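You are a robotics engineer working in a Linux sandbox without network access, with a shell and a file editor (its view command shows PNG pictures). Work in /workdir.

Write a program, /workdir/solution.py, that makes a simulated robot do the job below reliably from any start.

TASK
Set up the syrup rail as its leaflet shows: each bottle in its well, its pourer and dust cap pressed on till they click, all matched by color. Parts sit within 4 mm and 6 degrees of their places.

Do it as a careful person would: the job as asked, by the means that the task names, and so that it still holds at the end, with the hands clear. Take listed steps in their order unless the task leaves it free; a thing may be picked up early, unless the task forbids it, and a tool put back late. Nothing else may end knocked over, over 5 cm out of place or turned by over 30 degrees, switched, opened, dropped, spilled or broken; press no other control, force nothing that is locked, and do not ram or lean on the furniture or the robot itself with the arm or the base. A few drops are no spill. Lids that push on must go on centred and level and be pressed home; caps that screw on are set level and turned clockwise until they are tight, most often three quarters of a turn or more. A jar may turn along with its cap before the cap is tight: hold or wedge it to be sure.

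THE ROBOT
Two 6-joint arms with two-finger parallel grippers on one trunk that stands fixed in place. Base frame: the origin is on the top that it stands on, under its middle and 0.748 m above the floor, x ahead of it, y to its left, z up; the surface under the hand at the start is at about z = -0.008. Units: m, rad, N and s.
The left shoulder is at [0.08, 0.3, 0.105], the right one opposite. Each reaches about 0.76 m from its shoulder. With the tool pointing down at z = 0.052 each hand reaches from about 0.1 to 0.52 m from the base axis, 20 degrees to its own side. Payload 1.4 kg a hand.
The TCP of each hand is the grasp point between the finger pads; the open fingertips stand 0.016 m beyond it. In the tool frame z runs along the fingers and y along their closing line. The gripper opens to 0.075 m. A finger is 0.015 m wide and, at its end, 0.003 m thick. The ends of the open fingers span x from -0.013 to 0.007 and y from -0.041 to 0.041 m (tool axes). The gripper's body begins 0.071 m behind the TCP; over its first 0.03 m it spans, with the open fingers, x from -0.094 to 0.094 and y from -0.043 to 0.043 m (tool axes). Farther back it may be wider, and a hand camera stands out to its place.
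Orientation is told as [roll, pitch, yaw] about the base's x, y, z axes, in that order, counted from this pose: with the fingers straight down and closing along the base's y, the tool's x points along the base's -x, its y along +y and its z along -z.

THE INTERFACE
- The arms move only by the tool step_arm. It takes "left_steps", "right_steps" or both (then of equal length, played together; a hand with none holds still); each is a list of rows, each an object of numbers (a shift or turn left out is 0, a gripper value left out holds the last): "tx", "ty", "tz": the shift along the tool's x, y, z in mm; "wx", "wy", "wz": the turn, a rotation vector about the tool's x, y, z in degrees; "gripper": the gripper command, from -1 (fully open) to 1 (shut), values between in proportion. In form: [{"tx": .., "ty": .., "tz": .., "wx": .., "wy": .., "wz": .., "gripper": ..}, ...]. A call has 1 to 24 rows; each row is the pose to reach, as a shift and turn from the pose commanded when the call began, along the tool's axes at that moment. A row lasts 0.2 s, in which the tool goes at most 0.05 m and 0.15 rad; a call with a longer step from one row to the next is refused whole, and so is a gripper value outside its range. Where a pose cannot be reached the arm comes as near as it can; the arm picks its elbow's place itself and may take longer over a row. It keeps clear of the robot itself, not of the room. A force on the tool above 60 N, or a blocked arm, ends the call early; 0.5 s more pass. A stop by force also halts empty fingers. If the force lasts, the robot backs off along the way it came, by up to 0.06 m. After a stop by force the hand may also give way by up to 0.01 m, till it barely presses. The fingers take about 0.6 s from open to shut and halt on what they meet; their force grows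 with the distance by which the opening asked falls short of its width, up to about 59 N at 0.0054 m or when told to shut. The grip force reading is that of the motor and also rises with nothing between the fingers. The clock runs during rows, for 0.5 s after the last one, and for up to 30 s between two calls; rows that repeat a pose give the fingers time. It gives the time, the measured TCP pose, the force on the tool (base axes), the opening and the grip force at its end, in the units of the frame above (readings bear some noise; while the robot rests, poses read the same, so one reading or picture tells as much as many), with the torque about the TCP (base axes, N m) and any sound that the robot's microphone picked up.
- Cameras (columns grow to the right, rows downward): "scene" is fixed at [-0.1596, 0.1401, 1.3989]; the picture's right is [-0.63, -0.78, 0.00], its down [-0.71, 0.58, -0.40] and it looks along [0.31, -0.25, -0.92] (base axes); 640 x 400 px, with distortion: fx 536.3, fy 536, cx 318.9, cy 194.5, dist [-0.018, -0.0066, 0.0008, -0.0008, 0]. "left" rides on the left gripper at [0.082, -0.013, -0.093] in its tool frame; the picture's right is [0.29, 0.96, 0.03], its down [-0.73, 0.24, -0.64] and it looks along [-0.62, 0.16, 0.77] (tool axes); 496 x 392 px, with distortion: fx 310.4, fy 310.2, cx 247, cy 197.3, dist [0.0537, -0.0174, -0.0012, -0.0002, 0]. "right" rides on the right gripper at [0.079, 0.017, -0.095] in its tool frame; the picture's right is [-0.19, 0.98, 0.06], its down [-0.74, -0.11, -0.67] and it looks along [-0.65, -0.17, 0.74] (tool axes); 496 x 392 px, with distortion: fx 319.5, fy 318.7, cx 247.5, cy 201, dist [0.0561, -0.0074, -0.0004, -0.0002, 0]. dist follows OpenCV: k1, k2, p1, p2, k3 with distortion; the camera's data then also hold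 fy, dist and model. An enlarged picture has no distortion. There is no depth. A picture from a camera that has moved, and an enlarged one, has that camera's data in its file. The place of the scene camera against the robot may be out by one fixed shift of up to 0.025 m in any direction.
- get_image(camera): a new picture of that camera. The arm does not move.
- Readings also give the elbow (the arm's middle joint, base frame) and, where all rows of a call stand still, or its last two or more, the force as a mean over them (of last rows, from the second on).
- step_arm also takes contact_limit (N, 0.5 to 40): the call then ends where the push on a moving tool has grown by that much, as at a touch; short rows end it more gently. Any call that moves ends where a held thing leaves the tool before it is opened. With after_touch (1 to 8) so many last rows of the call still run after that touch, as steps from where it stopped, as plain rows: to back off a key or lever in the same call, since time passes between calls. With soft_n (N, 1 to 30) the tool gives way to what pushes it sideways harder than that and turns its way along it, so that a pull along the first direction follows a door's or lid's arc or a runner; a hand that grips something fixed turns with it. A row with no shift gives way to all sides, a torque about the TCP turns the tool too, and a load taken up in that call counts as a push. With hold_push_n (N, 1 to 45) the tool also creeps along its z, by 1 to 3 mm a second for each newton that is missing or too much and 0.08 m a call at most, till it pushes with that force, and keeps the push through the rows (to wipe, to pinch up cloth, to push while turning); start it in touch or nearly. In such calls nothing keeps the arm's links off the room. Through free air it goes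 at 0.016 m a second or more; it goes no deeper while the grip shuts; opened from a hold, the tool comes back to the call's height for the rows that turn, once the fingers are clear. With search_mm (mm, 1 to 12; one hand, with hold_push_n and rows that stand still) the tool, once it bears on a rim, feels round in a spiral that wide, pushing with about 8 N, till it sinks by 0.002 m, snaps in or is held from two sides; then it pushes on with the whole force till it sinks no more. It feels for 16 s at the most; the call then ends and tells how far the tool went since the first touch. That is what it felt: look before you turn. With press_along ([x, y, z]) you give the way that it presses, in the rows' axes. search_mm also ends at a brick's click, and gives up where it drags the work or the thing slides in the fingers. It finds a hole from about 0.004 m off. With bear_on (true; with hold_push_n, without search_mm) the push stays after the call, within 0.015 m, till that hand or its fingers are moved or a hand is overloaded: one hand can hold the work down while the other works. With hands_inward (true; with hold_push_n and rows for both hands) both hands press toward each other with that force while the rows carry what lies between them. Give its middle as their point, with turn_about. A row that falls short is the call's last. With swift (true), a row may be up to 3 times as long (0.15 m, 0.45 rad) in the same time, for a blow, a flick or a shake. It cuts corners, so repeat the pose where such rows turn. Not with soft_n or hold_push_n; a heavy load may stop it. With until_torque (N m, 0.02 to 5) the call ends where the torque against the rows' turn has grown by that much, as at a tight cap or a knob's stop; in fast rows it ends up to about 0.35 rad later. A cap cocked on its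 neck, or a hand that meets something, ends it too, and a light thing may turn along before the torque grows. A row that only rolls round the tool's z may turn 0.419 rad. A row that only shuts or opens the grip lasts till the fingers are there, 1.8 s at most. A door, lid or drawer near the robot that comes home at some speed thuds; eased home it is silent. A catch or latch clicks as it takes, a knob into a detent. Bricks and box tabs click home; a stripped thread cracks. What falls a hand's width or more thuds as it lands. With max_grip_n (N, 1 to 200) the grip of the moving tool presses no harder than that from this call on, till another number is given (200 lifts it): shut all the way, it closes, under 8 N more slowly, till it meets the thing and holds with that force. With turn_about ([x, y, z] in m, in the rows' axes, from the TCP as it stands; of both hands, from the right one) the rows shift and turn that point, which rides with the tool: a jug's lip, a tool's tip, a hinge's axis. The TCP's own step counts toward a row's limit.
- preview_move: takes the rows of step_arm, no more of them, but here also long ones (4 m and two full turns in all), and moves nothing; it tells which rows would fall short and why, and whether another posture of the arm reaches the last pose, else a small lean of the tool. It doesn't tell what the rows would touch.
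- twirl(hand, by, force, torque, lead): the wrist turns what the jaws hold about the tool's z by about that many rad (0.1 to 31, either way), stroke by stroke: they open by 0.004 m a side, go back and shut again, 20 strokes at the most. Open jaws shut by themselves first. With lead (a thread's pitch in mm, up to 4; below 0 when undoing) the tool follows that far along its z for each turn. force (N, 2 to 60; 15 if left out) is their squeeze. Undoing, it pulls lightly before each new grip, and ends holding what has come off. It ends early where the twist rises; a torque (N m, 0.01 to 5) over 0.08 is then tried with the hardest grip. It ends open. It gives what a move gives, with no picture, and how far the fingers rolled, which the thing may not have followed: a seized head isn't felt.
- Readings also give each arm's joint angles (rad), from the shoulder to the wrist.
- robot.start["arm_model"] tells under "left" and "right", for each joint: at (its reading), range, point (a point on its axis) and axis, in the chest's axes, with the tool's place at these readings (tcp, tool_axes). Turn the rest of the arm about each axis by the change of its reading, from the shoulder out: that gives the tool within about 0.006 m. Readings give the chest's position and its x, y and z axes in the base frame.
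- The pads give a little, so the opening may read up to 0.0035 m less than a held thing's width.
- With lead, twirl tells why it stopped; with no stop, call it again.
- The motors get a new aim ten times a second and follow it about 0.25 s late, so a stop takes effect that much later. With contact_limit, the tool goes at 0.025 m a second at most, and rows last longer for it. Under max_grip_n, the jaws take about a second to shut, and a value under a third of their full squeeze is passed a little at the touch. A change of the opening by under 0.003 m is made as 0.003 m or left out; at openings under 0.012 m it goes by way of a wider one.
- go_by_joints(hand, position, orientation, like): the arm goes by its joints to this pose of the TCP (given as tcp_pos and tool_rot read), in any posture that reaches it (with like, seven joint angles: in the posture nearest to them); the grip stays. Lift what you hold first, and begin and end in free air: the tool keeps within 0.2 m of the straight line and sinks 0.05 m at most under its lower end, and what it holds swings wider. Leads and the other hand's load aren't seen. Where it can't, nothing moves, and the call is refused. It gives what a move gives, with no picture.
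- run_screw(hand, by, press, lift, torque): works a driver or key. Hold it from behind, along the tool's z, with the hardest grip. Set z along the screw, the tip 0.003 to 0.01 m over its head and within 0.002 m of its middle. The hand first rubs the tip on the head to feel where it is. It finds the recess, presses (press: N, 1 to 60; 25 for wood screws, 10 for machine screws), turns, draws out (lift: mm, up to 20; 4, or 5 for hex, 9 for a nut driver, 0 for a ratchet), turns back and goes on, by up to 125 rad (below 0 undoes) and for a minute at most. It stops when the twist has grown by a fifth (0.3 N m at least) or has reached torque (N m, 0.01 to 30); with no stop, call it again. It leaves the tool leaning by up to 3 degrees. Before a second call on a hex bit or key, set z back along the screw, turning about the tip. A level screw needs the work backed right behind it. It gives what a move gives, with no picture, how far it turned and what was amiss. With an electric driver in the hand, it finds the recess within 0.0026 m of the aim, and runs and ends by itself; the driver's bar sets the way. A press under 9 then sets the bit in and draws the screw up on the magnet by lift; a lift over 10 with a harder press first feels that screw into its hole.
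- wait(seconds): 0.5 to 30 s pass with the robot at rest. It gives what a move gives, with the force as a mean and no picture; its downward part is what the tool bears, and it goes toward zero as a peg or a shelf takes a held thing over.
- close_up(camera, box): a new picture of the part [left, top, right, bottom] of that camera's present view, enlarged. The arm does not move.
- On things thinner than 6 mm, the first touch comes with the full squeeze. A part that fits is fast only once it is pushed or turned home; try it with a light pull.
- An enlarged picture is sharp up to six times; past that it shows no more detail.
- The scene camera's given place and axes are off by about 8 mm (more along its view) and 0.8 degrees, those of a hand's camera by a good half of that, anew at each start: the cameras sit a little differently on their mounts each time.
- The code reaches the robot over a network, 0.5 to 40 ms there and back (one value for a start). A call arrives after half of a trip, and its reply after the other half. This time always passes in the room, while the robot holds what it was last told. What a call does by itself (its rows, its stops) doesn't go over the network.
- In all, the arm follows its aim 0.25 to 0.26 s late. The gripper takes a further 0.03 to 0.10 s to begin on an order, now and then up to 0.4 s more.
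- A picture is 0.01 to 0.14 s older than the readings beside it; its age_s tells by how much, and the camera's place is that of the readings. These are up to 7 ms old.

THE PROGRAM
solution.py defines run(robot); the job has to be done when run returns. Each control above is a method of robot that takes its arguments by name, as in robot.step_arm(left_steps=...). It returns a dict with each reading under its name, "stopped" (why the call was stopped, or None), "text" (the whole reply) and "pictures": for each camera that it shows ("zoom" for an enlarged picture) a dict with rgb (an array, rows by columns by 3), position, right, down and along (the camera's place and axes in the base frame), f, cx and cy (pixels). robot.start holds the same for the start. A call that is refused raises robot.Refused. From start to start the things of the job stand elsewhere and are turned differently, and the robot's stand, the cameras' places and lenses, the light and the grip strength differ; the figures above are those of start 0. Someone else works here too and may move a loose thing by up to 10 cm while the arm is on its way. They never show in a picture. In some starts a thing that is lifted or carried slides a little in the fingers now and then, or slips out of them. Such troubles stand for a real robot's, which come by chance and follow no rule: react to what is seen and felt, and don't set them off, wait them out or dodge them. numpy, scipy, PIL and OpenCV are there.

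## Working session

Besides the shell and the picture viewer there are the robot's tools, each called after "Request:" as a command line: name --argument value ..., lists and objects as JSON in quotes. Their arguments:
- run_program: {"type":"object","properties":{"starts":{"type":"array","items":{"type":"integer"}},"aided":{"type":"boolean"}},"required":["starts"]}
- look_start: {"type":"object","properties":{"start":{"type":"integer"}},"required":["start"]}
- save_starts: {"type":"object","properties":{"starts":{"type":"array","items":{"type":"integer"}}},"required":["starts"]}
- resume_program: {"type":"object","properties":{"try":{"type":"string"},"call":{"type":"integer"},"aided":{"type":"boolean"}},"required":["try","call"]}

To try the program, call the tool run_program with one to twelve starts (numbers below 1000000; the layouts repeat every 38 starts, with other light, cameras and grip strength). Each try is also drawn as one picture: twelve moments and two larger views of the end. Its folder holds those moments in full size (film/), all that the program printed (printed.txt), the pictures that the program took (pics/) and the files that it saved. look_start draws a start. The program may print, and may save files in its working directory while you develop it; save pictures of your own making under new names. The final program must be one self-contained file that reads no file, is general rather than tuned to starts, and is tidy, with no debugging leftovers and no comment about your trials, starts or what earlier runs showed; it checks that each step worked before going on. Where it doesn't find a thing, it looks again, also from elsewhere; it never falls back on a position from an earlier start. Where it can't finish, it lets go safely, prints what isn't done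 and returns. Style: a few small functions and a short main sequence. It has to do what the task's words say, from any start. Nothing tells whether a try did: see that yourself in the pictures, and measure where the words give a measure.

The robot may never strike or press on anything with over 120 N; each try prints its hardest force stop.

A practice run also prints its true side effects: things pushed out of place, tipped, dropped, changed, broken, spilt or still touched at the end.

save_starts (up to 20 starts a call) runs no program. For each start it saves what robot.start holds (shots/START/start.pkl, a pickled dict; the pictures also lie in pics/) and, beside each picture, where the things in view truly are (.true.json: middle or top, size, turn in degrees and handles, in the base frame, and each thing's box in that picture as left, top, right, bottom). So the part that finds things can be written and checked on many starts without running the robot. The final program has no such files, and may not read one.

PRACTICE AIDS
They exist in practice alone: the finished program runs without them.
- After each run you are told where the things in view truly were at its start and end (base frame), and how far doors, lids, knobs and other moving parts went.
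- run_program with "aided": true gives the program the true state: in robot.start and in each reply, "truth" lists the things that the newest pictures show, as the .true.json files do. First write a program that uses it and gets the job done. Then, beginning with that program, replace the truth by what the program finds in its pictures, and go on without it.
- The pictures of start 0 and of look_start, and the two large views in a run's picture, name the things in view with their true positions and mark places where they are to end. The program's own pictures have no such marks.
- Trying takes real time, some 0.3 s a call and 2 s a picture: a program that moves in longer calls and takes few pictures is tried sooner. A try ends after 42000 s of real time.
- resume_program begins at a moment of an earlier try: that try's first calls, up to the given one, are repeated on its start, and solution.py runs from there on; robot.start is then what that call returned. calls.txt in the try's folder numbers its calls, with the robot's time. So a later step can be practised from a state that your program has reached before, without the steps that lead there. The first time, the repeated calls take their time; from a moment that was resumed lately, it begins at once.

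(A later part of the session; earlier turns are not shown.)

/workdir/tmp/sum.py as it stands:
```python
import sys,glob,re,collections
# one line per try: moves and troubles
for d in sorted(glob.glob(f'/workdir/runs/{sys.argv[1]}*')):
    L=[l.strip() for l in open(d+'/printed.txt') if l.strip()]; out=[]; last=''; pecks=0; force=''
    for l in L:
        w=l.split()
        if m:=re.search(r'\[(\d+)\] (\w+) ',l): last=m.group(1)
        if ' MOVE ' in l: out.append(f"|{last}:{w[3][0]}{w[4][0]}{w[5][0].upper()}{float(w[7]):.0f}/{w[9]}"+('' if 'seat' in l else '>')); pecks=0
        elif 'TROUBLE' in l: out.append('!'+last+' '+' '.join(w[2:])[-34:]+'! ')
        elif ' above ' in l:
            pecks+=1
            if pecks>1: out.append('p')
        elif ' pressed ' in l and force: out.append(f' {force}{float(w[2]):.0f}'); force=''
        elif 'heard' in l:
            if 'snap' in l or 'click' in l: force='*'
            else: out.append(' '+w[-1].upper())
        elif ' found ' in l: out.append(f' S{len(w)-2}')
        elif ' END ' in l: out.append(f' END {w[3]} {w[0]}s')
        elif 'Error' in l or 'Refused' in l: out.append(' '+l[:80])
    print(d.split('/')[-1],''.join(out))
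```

Request:
run_program --starts '[0,1,3,5,6,9,10,12,14,15]' --aided true

```text
start 0: the program ran to its end; ended at 1837 s after 1374 calls; force stops 0; side effects: none; picture: runs/028_start0/film.png
truly, at the start (base frame, m): syrup rail middle [0.296, -0.191, 0.014], turned -106.0 degrees; mint bottle middle [0.376, 0.011, 0.064], turned 25.0 degrees; grenadine bottle middle [0.225, 0.116, 0.057], turned 3.0 degrees; honey bottle middle [0.284, 0.036, 0.064], turned 117.0 degrees; curacao bottle middle [0.451, 0.18, 0.057], turned 37.0 degrees; green pourer middle [0.22, -0.538, 0.016], turned 145.0 degrees; green dust cap middle [0.19, -0.486, 0.007], turned -152.0 degrees; red dust cap middle [0.119, -0.601, 0.007], turned -57.0 degrees; yellow pourer middle [0.308, -0.634, 0.006], turned -102.0 degrees; blue pourer middle [0.311, -0.498, 0.013], turned 138.0 degrees; blue dust cap middle [0.171, -0.542, 0.007], turned 59.0 degrees; syrup rail leaflet middle [0.511, -0.196, 0.116], turned -105.0 degrees; syrup bottle board middle [0.343, 0.07, 0.0], turned -105.0 degrees; pourer board middle [0.205, -0.519, 0.006], turned -102.0 degrees
truly, at the end (base frame, m): syrup rail middle [0.296, -0.191, 0.014], turned -106.0 degrees; mint bottle middle [0.324, -0.095, 0.068], turned -7.0 degrees; grenadine bottle middle [0.306, -0.159, 0.068], turned 60.0 degrees; honey bottle middle [0.287, -0.224, 0.068], turned -175.0 degrees; curacao bottle middle [0.268, -0.288, 0.068], turned 54.0 degrees; green pourer middle [0.324, -0.095, 0.146], turned 175.0 degrees; green dust cap middle [0.324, -0.095, 0.169], turned -156.0 degrees; red pourer middle [0.306, -0.159, 0.146], turned -133.0 degrees; red dust cap middle [0.306, -0.159, 0.169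], turned -166.0 degrees; yellow pourer middle [0.287, -0.224, 0.146], turned -121.0 degrees; yellow dust cap middle [0.287, -0.224, 0.169], turned 128.0 degrees; blue pourer middle [0.268, -0.288, 0.146], turned 138.0 degrees; blue dust cap middle [0.268, -0.288, 0.169], turned 166.0 degrees; pourer board middle [0.205, -0.519, 0.006], turned -102.0 degrees; syrup rail leaflet middle [0.511, -0.196, 0.116], turned -105.0 degrees; syrup bottle board middle [0.343, 0.069, 0.0], turned -105.0 degrees

start 1: the program ran to its end; ended at 9 s after 7 calls; force stops 0; side effects: none; picture: runs/028_start1/film.png
truly, at the start (base frame, m): syrup rail middle [0.286, -0.234, 0.02], turned -45.0 degrees; mint bottle middle [0.386, 0.0, 0.072], turned 7.0 degrees; grenadine bottle middle [0.244, 0.175, 0.064], turned 70.0 degrees; curacao bottle middle [0.289, 0.092, 0.072], turned -179.0 degrees; green pourer middle [0.427, -0.638, 0.011], turned -55.0 degrees; green dust cap middle [0.207, -0.512, 0.012], turned -59.0 degrees; red pourer middle [0.377, -0.504, 0.019], turned -23.0 degrees; red dust cap middle [0.216, -0.579, 0.013], turned -62.0 degrees; yellow pourer middle [0.348, -0.661, 0.011], turned 0.0 degrees; yellow dust cap middle [0.19, -0.38, 0.005], turned 63.0 degrees; blue pourer middle [0.297, -0.533, 0.019], turned -47.0 degrees; blue dust cap middle [0.181, -0.554, 0.013], turned -38.0 degrees; folded green t-shirt middle [0.015, -0.792, 0.026]; folded green t-shirt middle [0.023, -0.793, 0.007]; pourer board middle [0.272, -0.546, 0.011], turned -104.0 degrees; syrup bottle board middle [0.36, 0.064, 0.005], turned -114.0 degrees
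truly, at the end (base frame, m): syrup rail middle [0.286, -0.234, 0.02], turned -45.0 degrees; mint bottle middle [0.386, 0.0, 0.072], turned 7.0 degrees; grenadine bottle middle [0.244, 0.175, 0.064], turned 70.0 degrees; green pourer middle [0.427, -0.638, 0.011], turned -55.0 degrees; green dust cap middle [0.207, -0.512, 0.012], turned -59.0 degrees; red pourer middle [0.377, -0.504, 0.019], turned -23.0 degrees; red dust cap middle [0.216, -0.579, 0.013], turned -62.0 degrees; yellow pourer middle [0.348, -0.661, 0.011], turned 0.0 degrees; yellow dust cap middle [0.19, -0.38, 0.005], turned 63.0 degrees; blue pourer middle [0.297, -0.533, 0.019], turned -47.0 degrees; blue dust cap middle [0.181, -0.554, 0.013], turned -38.0 degrees; pourer board middle [0.272, -0.546, 0.011], turned -104.0 degrees; syrup rail leaflet middle [0.549, -0.24, 0.13], turned -95.0 degrees; syrup bottle board middle [0.36, 0.064, 0.005], turned -114.0 degrees

start 3: the program ran to its end; ended at 1490 s after 1143 calls; force stops 0; side effects: none; picture: runs/028_start3/film.png
truly, at the start (base frame, m): syrup rail middle [0.363, -0.033, 0.019], turned -79.0 degrees; mint bottle middle [0.378, 0.187, 0.069], turned 130.0 degrees; grenadine bottle middle [0.378, 0.422, 0.019], turned -13.0 degrees; honey bottle middle [0.285, 0.204, 0.069], turned -95.0 degrees; curacao bottle middle [0.465, 0.231, 0.061], turned -19.0 degrees; green pourer middle [0.38, -0.391, 0.038], turned 159.0 degrees; green dust cap middle [0.299, -0.329, 0.012], turned 135.0 degrees; red pourer middle [0.39, -0.257, 0.018], turned -70.0 degrees; red dust cap middle [0.242, -0.483, 0.008], turned -126.0 degrees; yellow pourer middle [0.364, -0.484, 0.011], turned 179.0 degrees; yellow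 dust cap middle [0.246, -0.221, 0.005], turned 90.0 degrees; blue pourer middle [0.405, -0.321, 0.018], turned 40.0 degrees; blue dust cap middle [0.262, -0.443, 0.012], turned 160.0 degrees; syrup bottle board middle [0.34, 0.242, 0.005], turned -100.0 degrees; pourer board middle [0.329, -0.373, 0.011], turned -79.0 degrees; syrup rail leaflet middle [0.58, -0.137, 0.127], turned -88.0 degrees
truly, at the end (base frame, m): syrup rail middle [0.363, -0.033, 0.019], turned -79.0 degrees; grenadine bottle middle [0.358, 0.0, 0.072], turned -79.0 degrees; honey bottle middle [0.37, -0.065, 0.072], turned -156.0 degrees; curacao bottle middle [0.383, -0.129, 0.072], turned -2.0 degrees; green dust cap middle [0.345, 0.065, 0.172], turned -76.0 degrees; red pourer middle [0.358, 0.0, 0.149], turned -91.0 degrees; red dust cap middle [0.358, 0.0, 0.172], turned -146.0 degrees; yellow pourer middle [0.37, -0.065, 0.149], turned -176.0 degrees; yellow dust cap middle [0.37, -0.065, 0.172], turned -166.0 degrees; blue pourer middle [0.383, -0.129, 0.149], turned -135.0 degrees; blue dust cap middle [0.383, -0.129, 0.172], turned -137.0 degrees; pourer board middle [0.329, -0.373, 0.011], turned -79.0 degrees; syrup bottle board middle [0.34, 0.242, 0.005], turned -100.0 degrees; folded green t-shirt middle [0.141, -0.707, 0.026]; folded green t-shirt middle [0.145, -0.699, 0.007]

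start 5: the program ran to its end; ended at 1595 s after 1244 calls; force stops 0; side effects: none; picture: runs/028_start5/film.png
truly, at the start (base frame, m): syrup rail middle [0.324, 0.059, 0.019], turned 3.0 degrees; mint bottle middle [0.361, 0.292, 0.072], turned -176.0 degrees; grenadine bottle middle [0.238, 0.313, 0.071], turned -82.0 degrees; honey bottle middle [0.139, 0.185, 0.019], turned -63.0 degrees; curacao bottle middle [0.337, 0.483, 0.019], turned -174.0 degrees; green pourer middle [0.413, -0.337, 0.019], turned -173.0 degrees; green dust cap middle [0.331, -0.262, 0.021], turned -165.0 degrees; red pourer middle [0.434, -0.067, 0.011], turned 89.0 degrees; red dust cap middle [0.296, -0.42, 0.004], turned 25.0 degrees; yellow pourer middle [0.51, -0.423, 0.014], turned -7.0 degrees; yellow dust cap middle [0.269, -0.193, 0.004], turned 116.0 degrees; blue pourer middle [0.391, -0.242, 0.019], turned -144.0 degrees; blue dust cap middle [0.276, -0.325, 0.004], turned -180.0 degrees; pourer board middle [0.399, -0.294, 0.011], turned -78.0 degrees; syrup bottle board middle [0.297, 0.276, 0.005], turned -77.0 degrees; syrup rail leaflet middle [0.592, -0.001, 0.126], turned -80.0 degrees
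truly, at the end (base frame, m): syrup rail middle [0.324, 0.059, 0.019], turned 3.0 degrees; mint bottle middle [0.22, 0.053, 0.075], turned 106.0 degrees; grenadine bottle middle [0.29, 0.057, 0.075], turned -114.0 degrees; honey bottle middle [0.358, 0.06, 0.075], turned -82.0 degrees; curacao bottle middle [0.426, 0.065, 0.075], turned 72.0 degrees; green pourer middle [0.22, 0.053, 0.155], turned -108.0 degrees; green dust cap middle [0.22, 0.053, 0.178], turned -93.0 degrees; red pourer middle [0.29, 0.057, 0.155], turned 171.0 degrees; red dust cap middle [0.29, 0.057, 0.178], turned 58.0 degrees; yellow pourer middle [0.358, 0.06, 0.155], turned 161.0 degrees; yellow dust cap middle [0.358, 0.06, 0.178], turned -159.0 degrees; blue pourer middle [0.426, 0.065, 0.155], turned -156.0 degrees; blue dust cap middle [0.426, 0.065, 0.178], turned -103.0 degrees; syrup bottle board middle [0.297, 0.276, 0.005], turned -77.0 degrees; pourer board middle [0.4, -0.296, 0.011], turned -77.0 degrees; folded green t-shirt middle [0.253, -0.696, 0.025]

start 6: the program ran to its end; ended at 1622 s after 1260 calls; force stops 0; side effects: none; picture: runs/028_start6/film.png
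truly, at the start (base frame, m): syrup rail middle [0.335, 0.078, 0.017], turned 178.0 degrees; mint bottle middle [0.293, 0.202, 0.073], turned -164.0 degrees; grenadine bottle middle [0.234, 0.45, 0.016], turned -165.0 degrees; honey bottle middle [0.399, 0.213, 0.073], turned 145.0 degrees; curacao bottle middle [0.434, 0.349, 0.073], turned 156.0 degrees; green pourer middle [0.491, -0.363, 0.016], turned -36.0 degrees; green dust cap middle [0.31, -0.338, 0.009], turned -167.0 degrees; red pourer middle [0.374, -0.251, 0.016], turned 41.0 degrees; yellow pourer middle [0.502, -0.427, 0.016], turned -7.0 degrees; yellow dust cap middle [0.252, -0.297, 0.006], turned 179.0 degrees; blue pourer middle [0.481, -0.305, 0.019], turned -104.0 degrees; blue dust cap middle [0.258, -0.371, 0.0], turned -174.0 degrees; syrup bottle board middle [0.34, 0.26, 0.001], turned -84.0 degrees; pourer board middle [0.382, -0.352, 0.008], turned -77.0 degrees; syrup rail leaflet middle [0.608, -0.006, 0.116], turned -85.0 degrees; green t-shirt middle [0.591, -0.674, 0.034], its own corners (two of the hem, then the upper outer ends) [[0.452, -0.643, -0.006], [0.59, -0.656, -0.006], [0.513, -0.758, -0.005], [0.515, -0.602, -0.006]], the middle of its top edge [0.731, -0.67, 0.002], 13% lying open
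truly, at the end (base frame, m): syrup rail middle [0.335, 0.078, 0.017], turned 178.0 degrees; mint bottle middle [0.448, 0.076, 0.077], turned -144.0 degrees; grenadine bottle middle [0.373, 0.078, 0.077], turned -34.0 degrees; honey bottle middle [0.298, 0.079, 0.077], turned 120.0 degrees; curacao bottle middle [0.224, 0.082, 0.077], turned 137.0 degrees; green pourer middle [0.448, 0.076, 0.165], turned -94.0 degrees; green dust cap middle [0.448, 0.076, 0.19], turned -150.0 degrees; red pourer middle [0.373, 0.078, 0.165], turned -118.0 degrees; red dust cap middle [0.373, 0.078, 0.19], turned -143.0 degrees; yellow pourer middle [0.298, 0.079, 0.165], turned -116.0 degrees; yellow dust cap middle [0.298, 0.079, 0.19], turned -131.0 degrees; blue pourer middle [0.224, 0.082, 0.165], turned -117.0 degrees; blue dust cap middle [0.224, 0.082, 0.19], turned -118.0 degrees; pourer board middle [0.38, -0.351, 0.008], turned -77.0 degrees; syrup bottle board middle [0.338, 0.26, 0.001], turned -84.0 degrees; folded green t-shirt middle [0.189, -0.678, 0.021]

start 9: the program ran to its end; ended at 1822 s after 1342 calls; force stops 0; side effects: none; picture: runs/028_start9/film.png
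truly, at the start (base frame, m): syrup rail middle [0.294, -0.199, 0.021], turned 14.0 degrees; mint bottle middle [0.458, -0.066, 0.067], turned -92.0 degrees; grenadine bottle middle [0.365, 0.249, 0.021], turned 176.0 degrees; honey bottle middle [0.354, 0.008, 0.076], turned -72.0 degrees; curacao bottle middle [0.584, 0.128, 0.021], turned -83.0 degrees; green pourer middle [0.216, -0.625, 0.02], turned -57.0 degrees; green dust cap middle [0.148, -0.464, 0.014], turned 121.0 degrees; red pourer middle [0.361, -0.441, 0.013], turned -59.0 degrees; red dust cap middle [0.119, -0.612, 0.014], turned -46.0 degrees; yellow pourer middle [0.236, -0.682, 0.02], turned 67.0 degrees; yellow dust cap middle [0.221, -0.4, 0.006], turned 77.0 degrees; blue pourer middle [0.353, -0.538, 0.013], turned -55.0 degrees; blue dust cap middle [0.129, -0.581, 0.014], turned 110.0 degrees; syrup rail leaflet middle [0.553, -0.297, 0.129], turned -103.0 degrees; syrup bottle board middle [0.401, 0.063, 0.006], turned -85.0 degrees; pourer board middle [0.219, -0.547, 0.013], turned -113.0 degrees
truly, at the end (base frame, m): syrup rail middle [0.294, -0.199, 0.021], turned 14.0 degrees; mint bottle middle [0.189, -0.225, 0.08], turned -59.0 degrees; grenadine bottle middle [0.259, -0.209, 0.08], turned 42.0 degrees; honey bottle middle [0.328, -0.191, 0.08], turned 177.0 degrees; curacao bottle middle [0.399, -0.172, 0.08], turned 139.0 degrees; green pourer middle [0.189, -0.225, 0.164], turned 84.0 degrees; green dust cap middle [0.189, -0.225, 0.188], turned -131.0 degrees; red pourer middle [0.259, -0.209, 0.164], turned -180.0 degrees; red dust cap middle [0.259, -0.209, 0.188], turned -108.0 degrees; yellow pourer middle [0.328, -0.191, 0.164], turned -133.0 degrees; yellow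 dust cap middle [0.328, -0.191, 0.188], turned -137.0 degrees; blue pourer middle [0.399, -0.172, 0.164], turned -100.0 degrees; blue dust cap middle [0.399, -0.172, 0.188], turned -109.0 degrees; pourer board middle [0.219, -0.547, 0.013], turned -113.0 degrees; syrup rail leaflet middle [0.553, -0.297, 0.129], turned -103.0 degrees; syrup bottle board middle [0.401, 0.063, 0.006], turned -85.0 degrees

start 10: the program ran to its end; ended at 2014 s after 1394 calls; force stops 0; side effects: none; picture: runs/028_start10/film.png
truly, at the start (base frame, m): syrup rail middle [0.336, -0.1, 0.02], turned -87.0 degrees; mint bottle middle [0.381, 0.154, 0.071], turned -11.0 degrees; grenadine bottle middle [0.18, 0.341, 0.019], turned -97.0 degrees; honey bottle middle [0.24, 0.128, 0.071], turned -80.0 degrees; curacao bottle middle [0.369, 0.404, 0.019], turned 3.0 degrees; green pourer middle [0.423, -0.447, 0.019], turned 166.0 degrees; green dust cap middle [0.269, -0.368, 0.013], turned -127.0 degrees; red pourer middle [0.426, -0.325, 0.019], turned 22.0 degrees; red dust cap middle [0.316, -0.463, 0.013], turned 39.0 degrees; yellow pourer middle [0.42, -0.606, 0.015], turned -51.0 degrees; yellow dust cap middle [0.221, -0.341, 0.005], turned 57.0 degrees; blue pourer middle [0.348, -0.361, 0.019], turned -141.0 degrees; blue dust cap middle [0.199, -0.401, 0.005], turned 169.0 degrees; syrup bottle board middle [0.335, 0.203, 0.006], turned -91.0 degrees; folded green t-shirt middle [0.122, -0.719, 0.026]; folded green t-shirt middle [0.127, -0.712, 0.007]
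truly, at the end (base frame, m): syrup rail middle [0.336, -0.1, 0.02], turned -87.0 degrees; mint bottle middle [0.332, 0.001, 0.074], turned -24.0 degrees; grenadine bottle middle [0.335, -0.066, 0.074], turned 140.0 degrees; honey bottle middle [0.338, -0.133, 0.074], turned 177.0 degrees; curacao bottle middle [0.342, -0.201, 0.074], turned -70.0 degrees; green pourer middle [0.332, 0.001, 0.153], turned -131.0 degrees; green dust cap middle [0.332, 0.001, 0.176], turned -57.0 degrees; red pourer middle [0.335, -0.066, 0.153], turned -107.0 degrees; red dust cap middle [0.335, -0.066, 0.176], turned -175.0 degrees; yellow pourer middle [0.338, -0.133, 0.153], turned 15.0 degrees; yellow dust cap middle [0.338, -0.133, 0.176], turned -27.0 degrees; blue pourer middle [0.342, -0.201, 0.153], turned -137.0 degrees; blue dust cap middle [0.342, -0.201, 0.176], turned -126.0 degrees; pourer board middle [0.337, -0.38, 0.012], turned -91.0 degrees; syrup bottle board middle [0.335, 0.203, 0.006], turned -91.0 degrees; folded green t-shirt middle [0.122, -0.719, 0.026]

start 12: the program ran to its end; ended at 1572 s after 1191 calls; force stops 0; side effects: none; picture: runs/028_start12/film.png
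truly, at the start (base frame, m): syrup rail middle [0.268, -0.145, 0.021], turned -53.0 degrees; mint bottle middle [0.337, 0.144, 0.075], turned -30.0 degrees; grenadine bottle middle [0.425, 0.03, 0.075], turned 13.0 degrees; honey bottle middle [0.18, 0.073, 0.022], turned 81.0 degrees; curacao bottle middle [0.564, 0.251, 0.02], turned -11.0 degrees; green pourer middle [0.224, -0.518, 0.021], turned 179.0 degrees; green dust cap middle [0.121, -0.444, 0.009], turned -143.0 degrees; red pourer middle [0.261, -0.405, 0.041], turned -141.0 degrees; red dust cap middle [0.138, -0.534, 0.013], turned 71.0 degrees; yellow pourer middle [0.254, -0.593, 0.02], turned 26.0 degrees; yellow dust cap middle [0.114, -0.421, 0.005], turned 62.0 degrees; blue pourer middle [0.372, -0.443, 0.012], turned 40.0 degrees; blue dust cap middle [0.184, -0.498, 0.022], turned -132.0 degrees; syrup rail leaflet middle [0.558, -0.163, 0.123], turned -97.0 degrees; syrup bottle board middle [0.381, 0.087, 0.006], turned -97.0 degrees; pourer board middle [0.234, -0.489, 0.012], turned -90.0 degrees
truly, at the end (base frame, m): syrup rail middle [0.268, -0.145, 0.021], turned -53.0 degrees; mint bottle middle [0.205, -0.06, 0.079], turned 64.0 degrees; grenadine bottle middle [0.247, -0.115, 0.079], turned 109.0 degrees; honey bottle middle [0.291, -0.174, 0.079], turned -40.0 degrees; curacao bottle middle [0.333, -0.231, 0.079], turned -145.0 degrees; green pourer middle [0.205, -0.06, 0.162], turned 164.0 degrees; green dust cap middle [0.205, -0.06, 0.186], turned -166.0 degrees; red pourer middle [0.247, -0.115, 0.162], turned -161.0 degrees; red dust cap middle [0.247, -0.115, 0.186], turned -147.0 degrees; yellow pourer middle [0.291, -0.174, 0.162], turned -138.0 degrees; yellow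 dust cap middle [0.291, -0.174, 0.186], turned 13.0 degrees; blue pourer middle [0.333, -0.231, 0.162], turned -141.0 degrees; blue dust cap middle [0.333, -0.231, 0.186], turned -46.0 degrees; pourer board middle [0.234, -0.489, 0.012], turned -90.0 degrees; syrup rail leaflet middle [0.558, -0.163, 0.123], turned -97.0 degrees; syrup bottle board middle [0.381, 0.086, 0.006], turned -97.0 degrees

start 14: the program ran to its end; ended at 1621 s after 1209 calls; force stops 0; side effects: none; picture: runs/028_start14/film.png
truly, at the start (base frame, m): syrup rail middle [0.283, -0.073, 0.015], turned 166.0 degrees; mint bottle middle [0.461, 0.149, 0.067], turned -60.0 degrees; grenadine bottle middle [0.361, 0.329, 0.067], turned -20.0 degrees; honey bottle middle [0.188, 0.167, 0.014], turned -71.0 degrees; curacao bottle middle [0.456, 0.301, 0.067], turned -15.0 degrees; green pourer middle [0.37, -0.383, 0.014], turned -41.0 degrees; green dust cap middle [0.237, -0.212, 0.004], turned 131.0 degrees; red pourer middle [0.338, -0.224, 0.014], turned 151.0 degrees; red dust cap middle [0.216, -0.462, 0.0], turned -94.0 degrees; yellow pourer middle [0.299, -0.419, 0.034], turned -135.0 degrees; yellow dust cap middle [0.295, -0.198, 0.008], turned -114.0 degrees; blue pourer middle [0.408, -0.31, 0.014], turned -41.0 degrees; blue dust cap middle [0.206, -0.362, 0.008], turned -95.0 degrees; syrup bottle board middle [0.394, 0.268, 0.001], turned -106.0 degrees; pourer board middle [0.309, -0.32, 0.006], turned -112.0 degrees; syrup rail leaflet middle [0.582, -0.064, 0.118], turned -97.0 degrees
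truly, at the end (base frame, m): syrup rail middle [0.283, -0.073, 0.015], turned 166.0 degrees; mint bottle middle [0.384, -0.098, 0.071], turned -92.0 degrees; grenadine bottle middle [0.318, -0.08, 0.071], turned -41.0 degrees; honey bottle middle [0.251, -0.064, 0.071], turned 99.0 degrees; curacao bottle middle [0.182, -0.047, 0.071], turned -68.0 degrees; green pourer middle [0.384, -0.098, 0.153], turned -97.0 degrees; green dust cap middle [0.384, -0.098, 0.176], turned -136.0 degrees; red pourer middle [0.318, -0.08, 0.153], turned -72.0 degrees; red dust cap middle [0.318, -0.08, 0.176], turned -96.0 degrees; yellow pourer middle [0.251, -0.064, 0.153], turned -55.0 degrees; yellow dust cap middle [0.251, -0.064, 0.176], turned 172.0 degrees; blue pourer middle [0.182, -0.047, 0.153], turned -126.0 degrees; blue dust cap middle [0.182, -0.047, 0.176], turned -153.0 degrees; pourer board middle [0.31, -0.32, 0.006], turned -112.0 degrees; syrup bottle board middle [0.394, 0.268, 0.001], turned -106.0 degrees; folded green t-shirt middle [0.057, -0.607, 0.021]

start 15: the program ran to its end; ended at 2508 s after 1799 calls; force stops 0; side effects: none; picture: runs/028_start15/film.png
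truly, at the start (base frame, m): syrup rail middle [0.315, -0.011, 0.014], turned -86.0 degrees; mint bottle middle [0.441, 0.119, 0.015], turned 17.0 degrees; grenadine bottle middle [0.214, 0.471, 0.014], turned 12.0 degrees; honey bottle middle [0.245, 0.237, 0.064], turned 144.0 degrees; curacao bottle middle [0.317, 0.48, 0.014], turned 3.0 degrees; green pourer middle [0.593, -0.44, 0.006], turned -66.0 degrees; green dust cap middle [0.297, -0.272, 0.007], turned 124.0 degrees; red pourer middle [0.424, -0.174, 0.006], turned 152.0 degrees; red dust cap middle [0.314, -0.369, 0.007], turned -160.0 degrees; yellow pourer middle [0.437, -0.427, 0.006], turned -167.0 degrees; yellow dust cap middle [0.288, -0.16, 0.0], turned -68.0 degrees; blue pourer middle [0.42, -0.248, 0.032], turned 29.0 degrees; blue dust cap middle [0.308, -0.303, 0.007], turned -31.0 degrees; pourer board middle [0.37, -0.306, 0.006], turned -81.0 degrees; syrup bottle board middle [0.286, 0.289, 0.001], turned -83.0 degrees; syrup rail leaflet middle [0.558, 0.118, 0.124], turned -82.0 degrees
truly, at the end (base frame, m): syrup rail middle [0.316, -0.011, 0.014], turned -86.0 degrees; mint bottle middle [0.309, 0.087, 0.067], turned 43.0 degrees; grenadine bottle middle [0.314, 0.021, 0.067], turned 21.0 degrees; honey bottle middle [0.319, -0.044, 0.067], turned 46.0 degrees; curacao bottle middle [0.324, -0.108, 0.067], turned -64.0 degrees; green pourer middle [0.309, 0.087, 0.144], turned 85.0 degrees; green dust cap middle [0.309, 0.087, 0.166], turned -176.0 degrees; red pourer middle [0.314, 0.021, 0.144], turned -162.0 degrees; red dust cap middle [0.314, 0.021, 0.166], turned -57.0 degrees; yellow pourer middle [0.319, -0.044, 0.144], turned -149.0 degrees; yellow dust cap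 middle [0.319, -0.044, 0.166], turned 27.0 degrees; blue pourer middle [0.324, -0.108, 0.144], turned 15.0 degrees; blue dust cap middle [0.324, -0.108, 0.166], turned 95.0 degrees; syrup bottle board middle [0.286, 0.289, 0.001], turned -83.0 degrees; pourer board middle [0.373, -0.31, 0.006], turned -80.0 degrees; folded green t-shirt middle [0.243, -0.685, 0.021]
```

```bash
cd /workdir && cp -r src src_028 && cat runs/028_start1/printed.txt | head -50 && python tmp/sum.py 028 | head -80; grep "Not finished" runs/028*/printed.txt
```

```text
    4 STOP None [-1.539  0.309  1.079  1.507  1.3   -1.515] [-1.545  0.333  1.05   1.53   1.273 -1.531]
Not finished: the right arm fell short
Not finished: the green bottle is not home.
Not finished: the red bottle is not home.
Not finished: the yellow bottle is not home.
Not finished: the blue bottle is not home.
Not finished: the green pourer is not home.
Not finished: the red pourer is not home.
Not finished: the yellow pourer is not home.
Not finished: the blue pourer is not home.
Not finished: the green cap is not home.
Not finished: the red cap is not home.
Not finished: the yellow cap is not home.
Not finished: the blue cap is not home.
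    9 END done 0 calls 7 cpu 0.401
                                                                                                                                                                                                                                                                                                                                                                                                                                                                                                                                                                                                                                                                                                                                                                                                                                                                                                                                                                                                                                                                                                                                                                                                                                                                                                                                                                                                                                                                                                                                                                                                                                                                                                                                                                                                                                                                                                                                                                                                                                                                                                                                                                                                                                                                                                                                                                                                                                                             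                                                                                                                                                                                                                                                                                                                                                                                                                                                                                                                                                                                                                                                           
028_start0  S12|187:gbR0/35|246:rbR0/35|305:ybR0/35|362:bbR0/50|420:gpR4/65|482:rpR4/120>!491 the fingers missed the red pourer! |508:ypR3/-85>!514 ellow pourer is not under the hand! |527:bpR4/65!541 the blue pourer is held askew! |572:rpR5/120>|611:rpR2/70 *4 *21|681:ypR4/115>|717:ypR1/55|768:ypR1/20 *21|803:bpR2/60|856:bpR2/15 *29|893:gcR3/70|952:gcR1/20 *37|991:rcR4/60|1048:rcR1/20 *41|1088:ycR9/115>|1128:ycR4/70|1180:ycR1/25 *41|1221:bcR6/-90>|1257:bcR3/55!1267 the fingers missed the blue cap! |1286:bcR3/65p|1345:bcR2/20 *41 END 12 1837s
028_start1  END 0 9s
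028_start10  S12|186:gbL0/35|244:rbL7/-100>|278:rbL3/-90>|312:rbL1/-45|368:ybL1/30|424:bbL3/65|479:gpR2/65 *21|540:rpR2/80|593:rpR1/20 *37|633:ypR3/100>|667:ypR1/70|729:bpR5/-90>!737 the fingers missed the blue pourer! |754:bpR5/-80>!762 the fingers missed the blue pourer! |780:bpR3/-90>!789 the fingers missed the blue pourer! |807:bpR4/-90>!816 the fingers missed the blue pourer! |834:bpR5/-90>|870:bpR1/60 *4|924:bpR1/20 *29|960:gcR6/-90>!973 anded pose is now the measured one!  S4|1058:rcR4/75 *17|1117:ycR5/65 *21|1181:bcR6/-100>|1217:bcR3/75 *17|1278:gcR5/-90>|1313:gcR3/75|1368:gcR2/20 *29 END 12 2014s
028_start12  S12|184:gbR0/50|239:rbR0/50|295:ybR1/-50|351:bbL4/65|406:gpR5/-80>|443:gpR0/55 *29|511:rpR1/40 *21|575:ypR4/-85>|609:ypR1/65|658:ypR1/20 *29|697:bpR2/70|745:bpR1/20 *37|785:gcR14/96>|820:gcR2/60 *9|882:rcR14/-79>|920:rcR2/55!929 the fingers missed the red cap! |949:ycR12/-105>|991:ycR4/90>|1026:ycR2/60 *9|1083:bcR0/40 *9|1142:rcR2/65 *9 END 12 1572s
028_start14  S12|184:gbL0/35|242:rbL0/35|301:ybL1/65|356:bbL0/40|416:gpR3/95>|452:gpR3/80|503:gpR1/20 *41|543:rpR2/60|595:rpR1/20 *41|636:ypR1/35 *38|703:bpR4/75|755:bpR1/20 *41|799:gcR6/-85>|835:gcR2/65|891:gcR2/20 *25|927:rcR5/-90>|963:rcR2/65 *26|1027:ycR6/55 *21|1091:bcR8/-105>|1130:bcR4/75|1183:bcR1/20 *29 END 12 1620s
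028_start15  S12|189:gbL8/70>|223:gbL2/70|277:rbL2/60!290 anded pose is now the measured one!  S11|376:ybL0/35|436:bbL13/70|495:rbL3/65|551:gpR6/125>!559 green pourer is not under the hand! |572:rpR4/-95>|610:rpR1/55 *29|678:ypR4/90>!688 e fingers missed the yellow pourer! |704:bpR1/45|757:bpR1/15 *37|806:gpR6/125>!814 green pourer is not under the hand! |827:ypR3/100>|859:ypR1/60 *21|921:gpR5/110>|959:gpR1/70|1013:gpR3/20 *29|1053:gcR6/-90>|1087:gcR2/55 *9|1152:rcR6/-90>|1190:rcR4/85!1199 the right arm fell short! |1216:ycR19/-85>!1228 the fingers missed the yellow cap! |1246:bcR4/70ppp THUD|1331:bcR1/20!1339 the blue cap is not under the hand!  S3|1423:rcR6/90p THUD|1492:rcR2/20!1501 the red cap is not under the hand!  S3|1583:ycL9/60 *9|1649:bcR6/60 *17|1713:rcL6/-90>|1752:rcL2/70 *13 END 12 2508s
028_start3  S12|186:gbL0/35|242:rbL3/65|297:ybL1/20|354:bbL1/55|409:gpR1/40 *13|471:rpR4/-90>|511:rpR0/60 *13|570:ypR5/75 *9|628:bpR3/90>|664:bpR1/60 *13|724:gcR3/55p|790:gcR6/30 *36|830:rcR2/75|883:rcR4/25 *37|924:ycR5/-90>|959:ycR2/55|1015:ycR2/20 *41|1058:bcR4/60|1113:bcR1/20 *37 END 12 1490s
028_start5  S12|188:gbL0/35|244:rbL1/15|301:ybL3/-105>|335:ybL2/60|389:bbL2/65|440:gpR2/70 *9|499:rpR2/100>|535:rpR1/70 *9|593:ypR1/55 *4|647:bpR0/55 *4|706:gcR0/40|763:gcR4/25 *41|804:rcR3/75p THUD|865:rcR4/25!874 the red cap is not under the hand!  S3|959:ycL8/73|1018:ycL2/20 *41|1060:bcR2/55|1116:bcL8/-55 *143|1156:rcL2/65|1213:rcL1/20 *41 END 12 1595s
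028_start6  S12|201:gbR0/55|257:rbL1/65|311:ybL0/55|368:bbL0/55|423:gpR4/85!431 he fingers missed the green pourer! |449:rpR3/80>|483:rpR0/60|534:rpR6/25 *41|576:ypR2/80|629:ypR3/20!640 e fingers missed the yellow pourer! |659:bpR1/70|713:bpR2/20 *41|755:gpR2/70|809:gpL8/-60 *139|838:ypL1/20 *45!850 the left arm does not get there! |891:rcR2/55 *17|954:ycR6/-125>|992:ycR2/55 *17|1055:bcR6/70!1063 the blue cap is not under the hand! |1078:gcR7/67!1087 the fingers missed the green cap! |1117:bcR2/60 *13|1177:gcR5/90>|1210:gcR1/65 *13 END 12 1622s
028_start9  S12|282:gbL0/50|340:rbL1/50|395:ybL0/55|449:bbL7/115>|482:bbL1/60|538:gpR3/90>|573:gpR14/90>|608:gpR14/90>|641:gpR14/90>|676:rpR2/-95>|711:rpR1/60 *13|770:ypR3/100>|807:ypR3/70 *13|864:bpR3/-85>!873 the fingers missed the blue pourer! |891:gpL2/75 *9|948:bpR3/-90>|985:bpR1/60 *13|1044:gcR3/50|1103:gcL11/95 *13|1135:rcR6/-90>|1175:rcR2/55 *9|1234:ycR9/65 *9|1294:bcR5/80 *13 END 12 1822s
runs/028_start1/printed.txt:Not finished: the right arm fell short
runs/028_start1/printed.txt:Not finished: the green bottle is not home.
runs/028_start1/printed.txt:Not finished: the red bottle is not home.
runs/028_start1/printed.txt:Not finished: the yellow bottle is not home.
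runs/028_start1/printed.txt:Not finished: the blue bottle is not home.
runs/028_start1/printed.txt:Not finished: the green pourer is not home.
runs/028_start1/printed.txt:Not finished: the red pourer is not home.
runs/028_start1/printed.txt:Not finished: the yellow pourer is not home.
runs/028_start1/printed.txt:Not finished: the blue pourer is not home.
runs/028_start1/printed.txt:Not finished: the green cap is not home.
runs/028_start1/printed.txt:Not finished: the red cap is not home.
runs/028_start1/printed.txt:Not finished: the yellow cap is not home.
runs/028_start1/printed.txt:Not finished: the blue cap is not home.
```

```bash
cd /workdir && wc -l src/*.py
```

```text
   425 src/arm.py
   111 src/calib.py
    77 src/debug.py
    27 src/exp0.py
    54 src/exp1.py
    20 src/exp10.py
    27 src/exp11.py
    15 src/exp12.py
    45 src/exp2.py
    73 src/exp3.py
    38 src/exp4.py
    42 src/exp5.py
    67 src/exp6.py
    24 src/exp7.py
    27 src/exp8.py
     8 src/exp9.py
   381 src/job.py
    90 src/kin.py
   167 src/plan.py
   221 src/room.py
   220 src/see.py
   236 src/shapes.py
  2395 total
```

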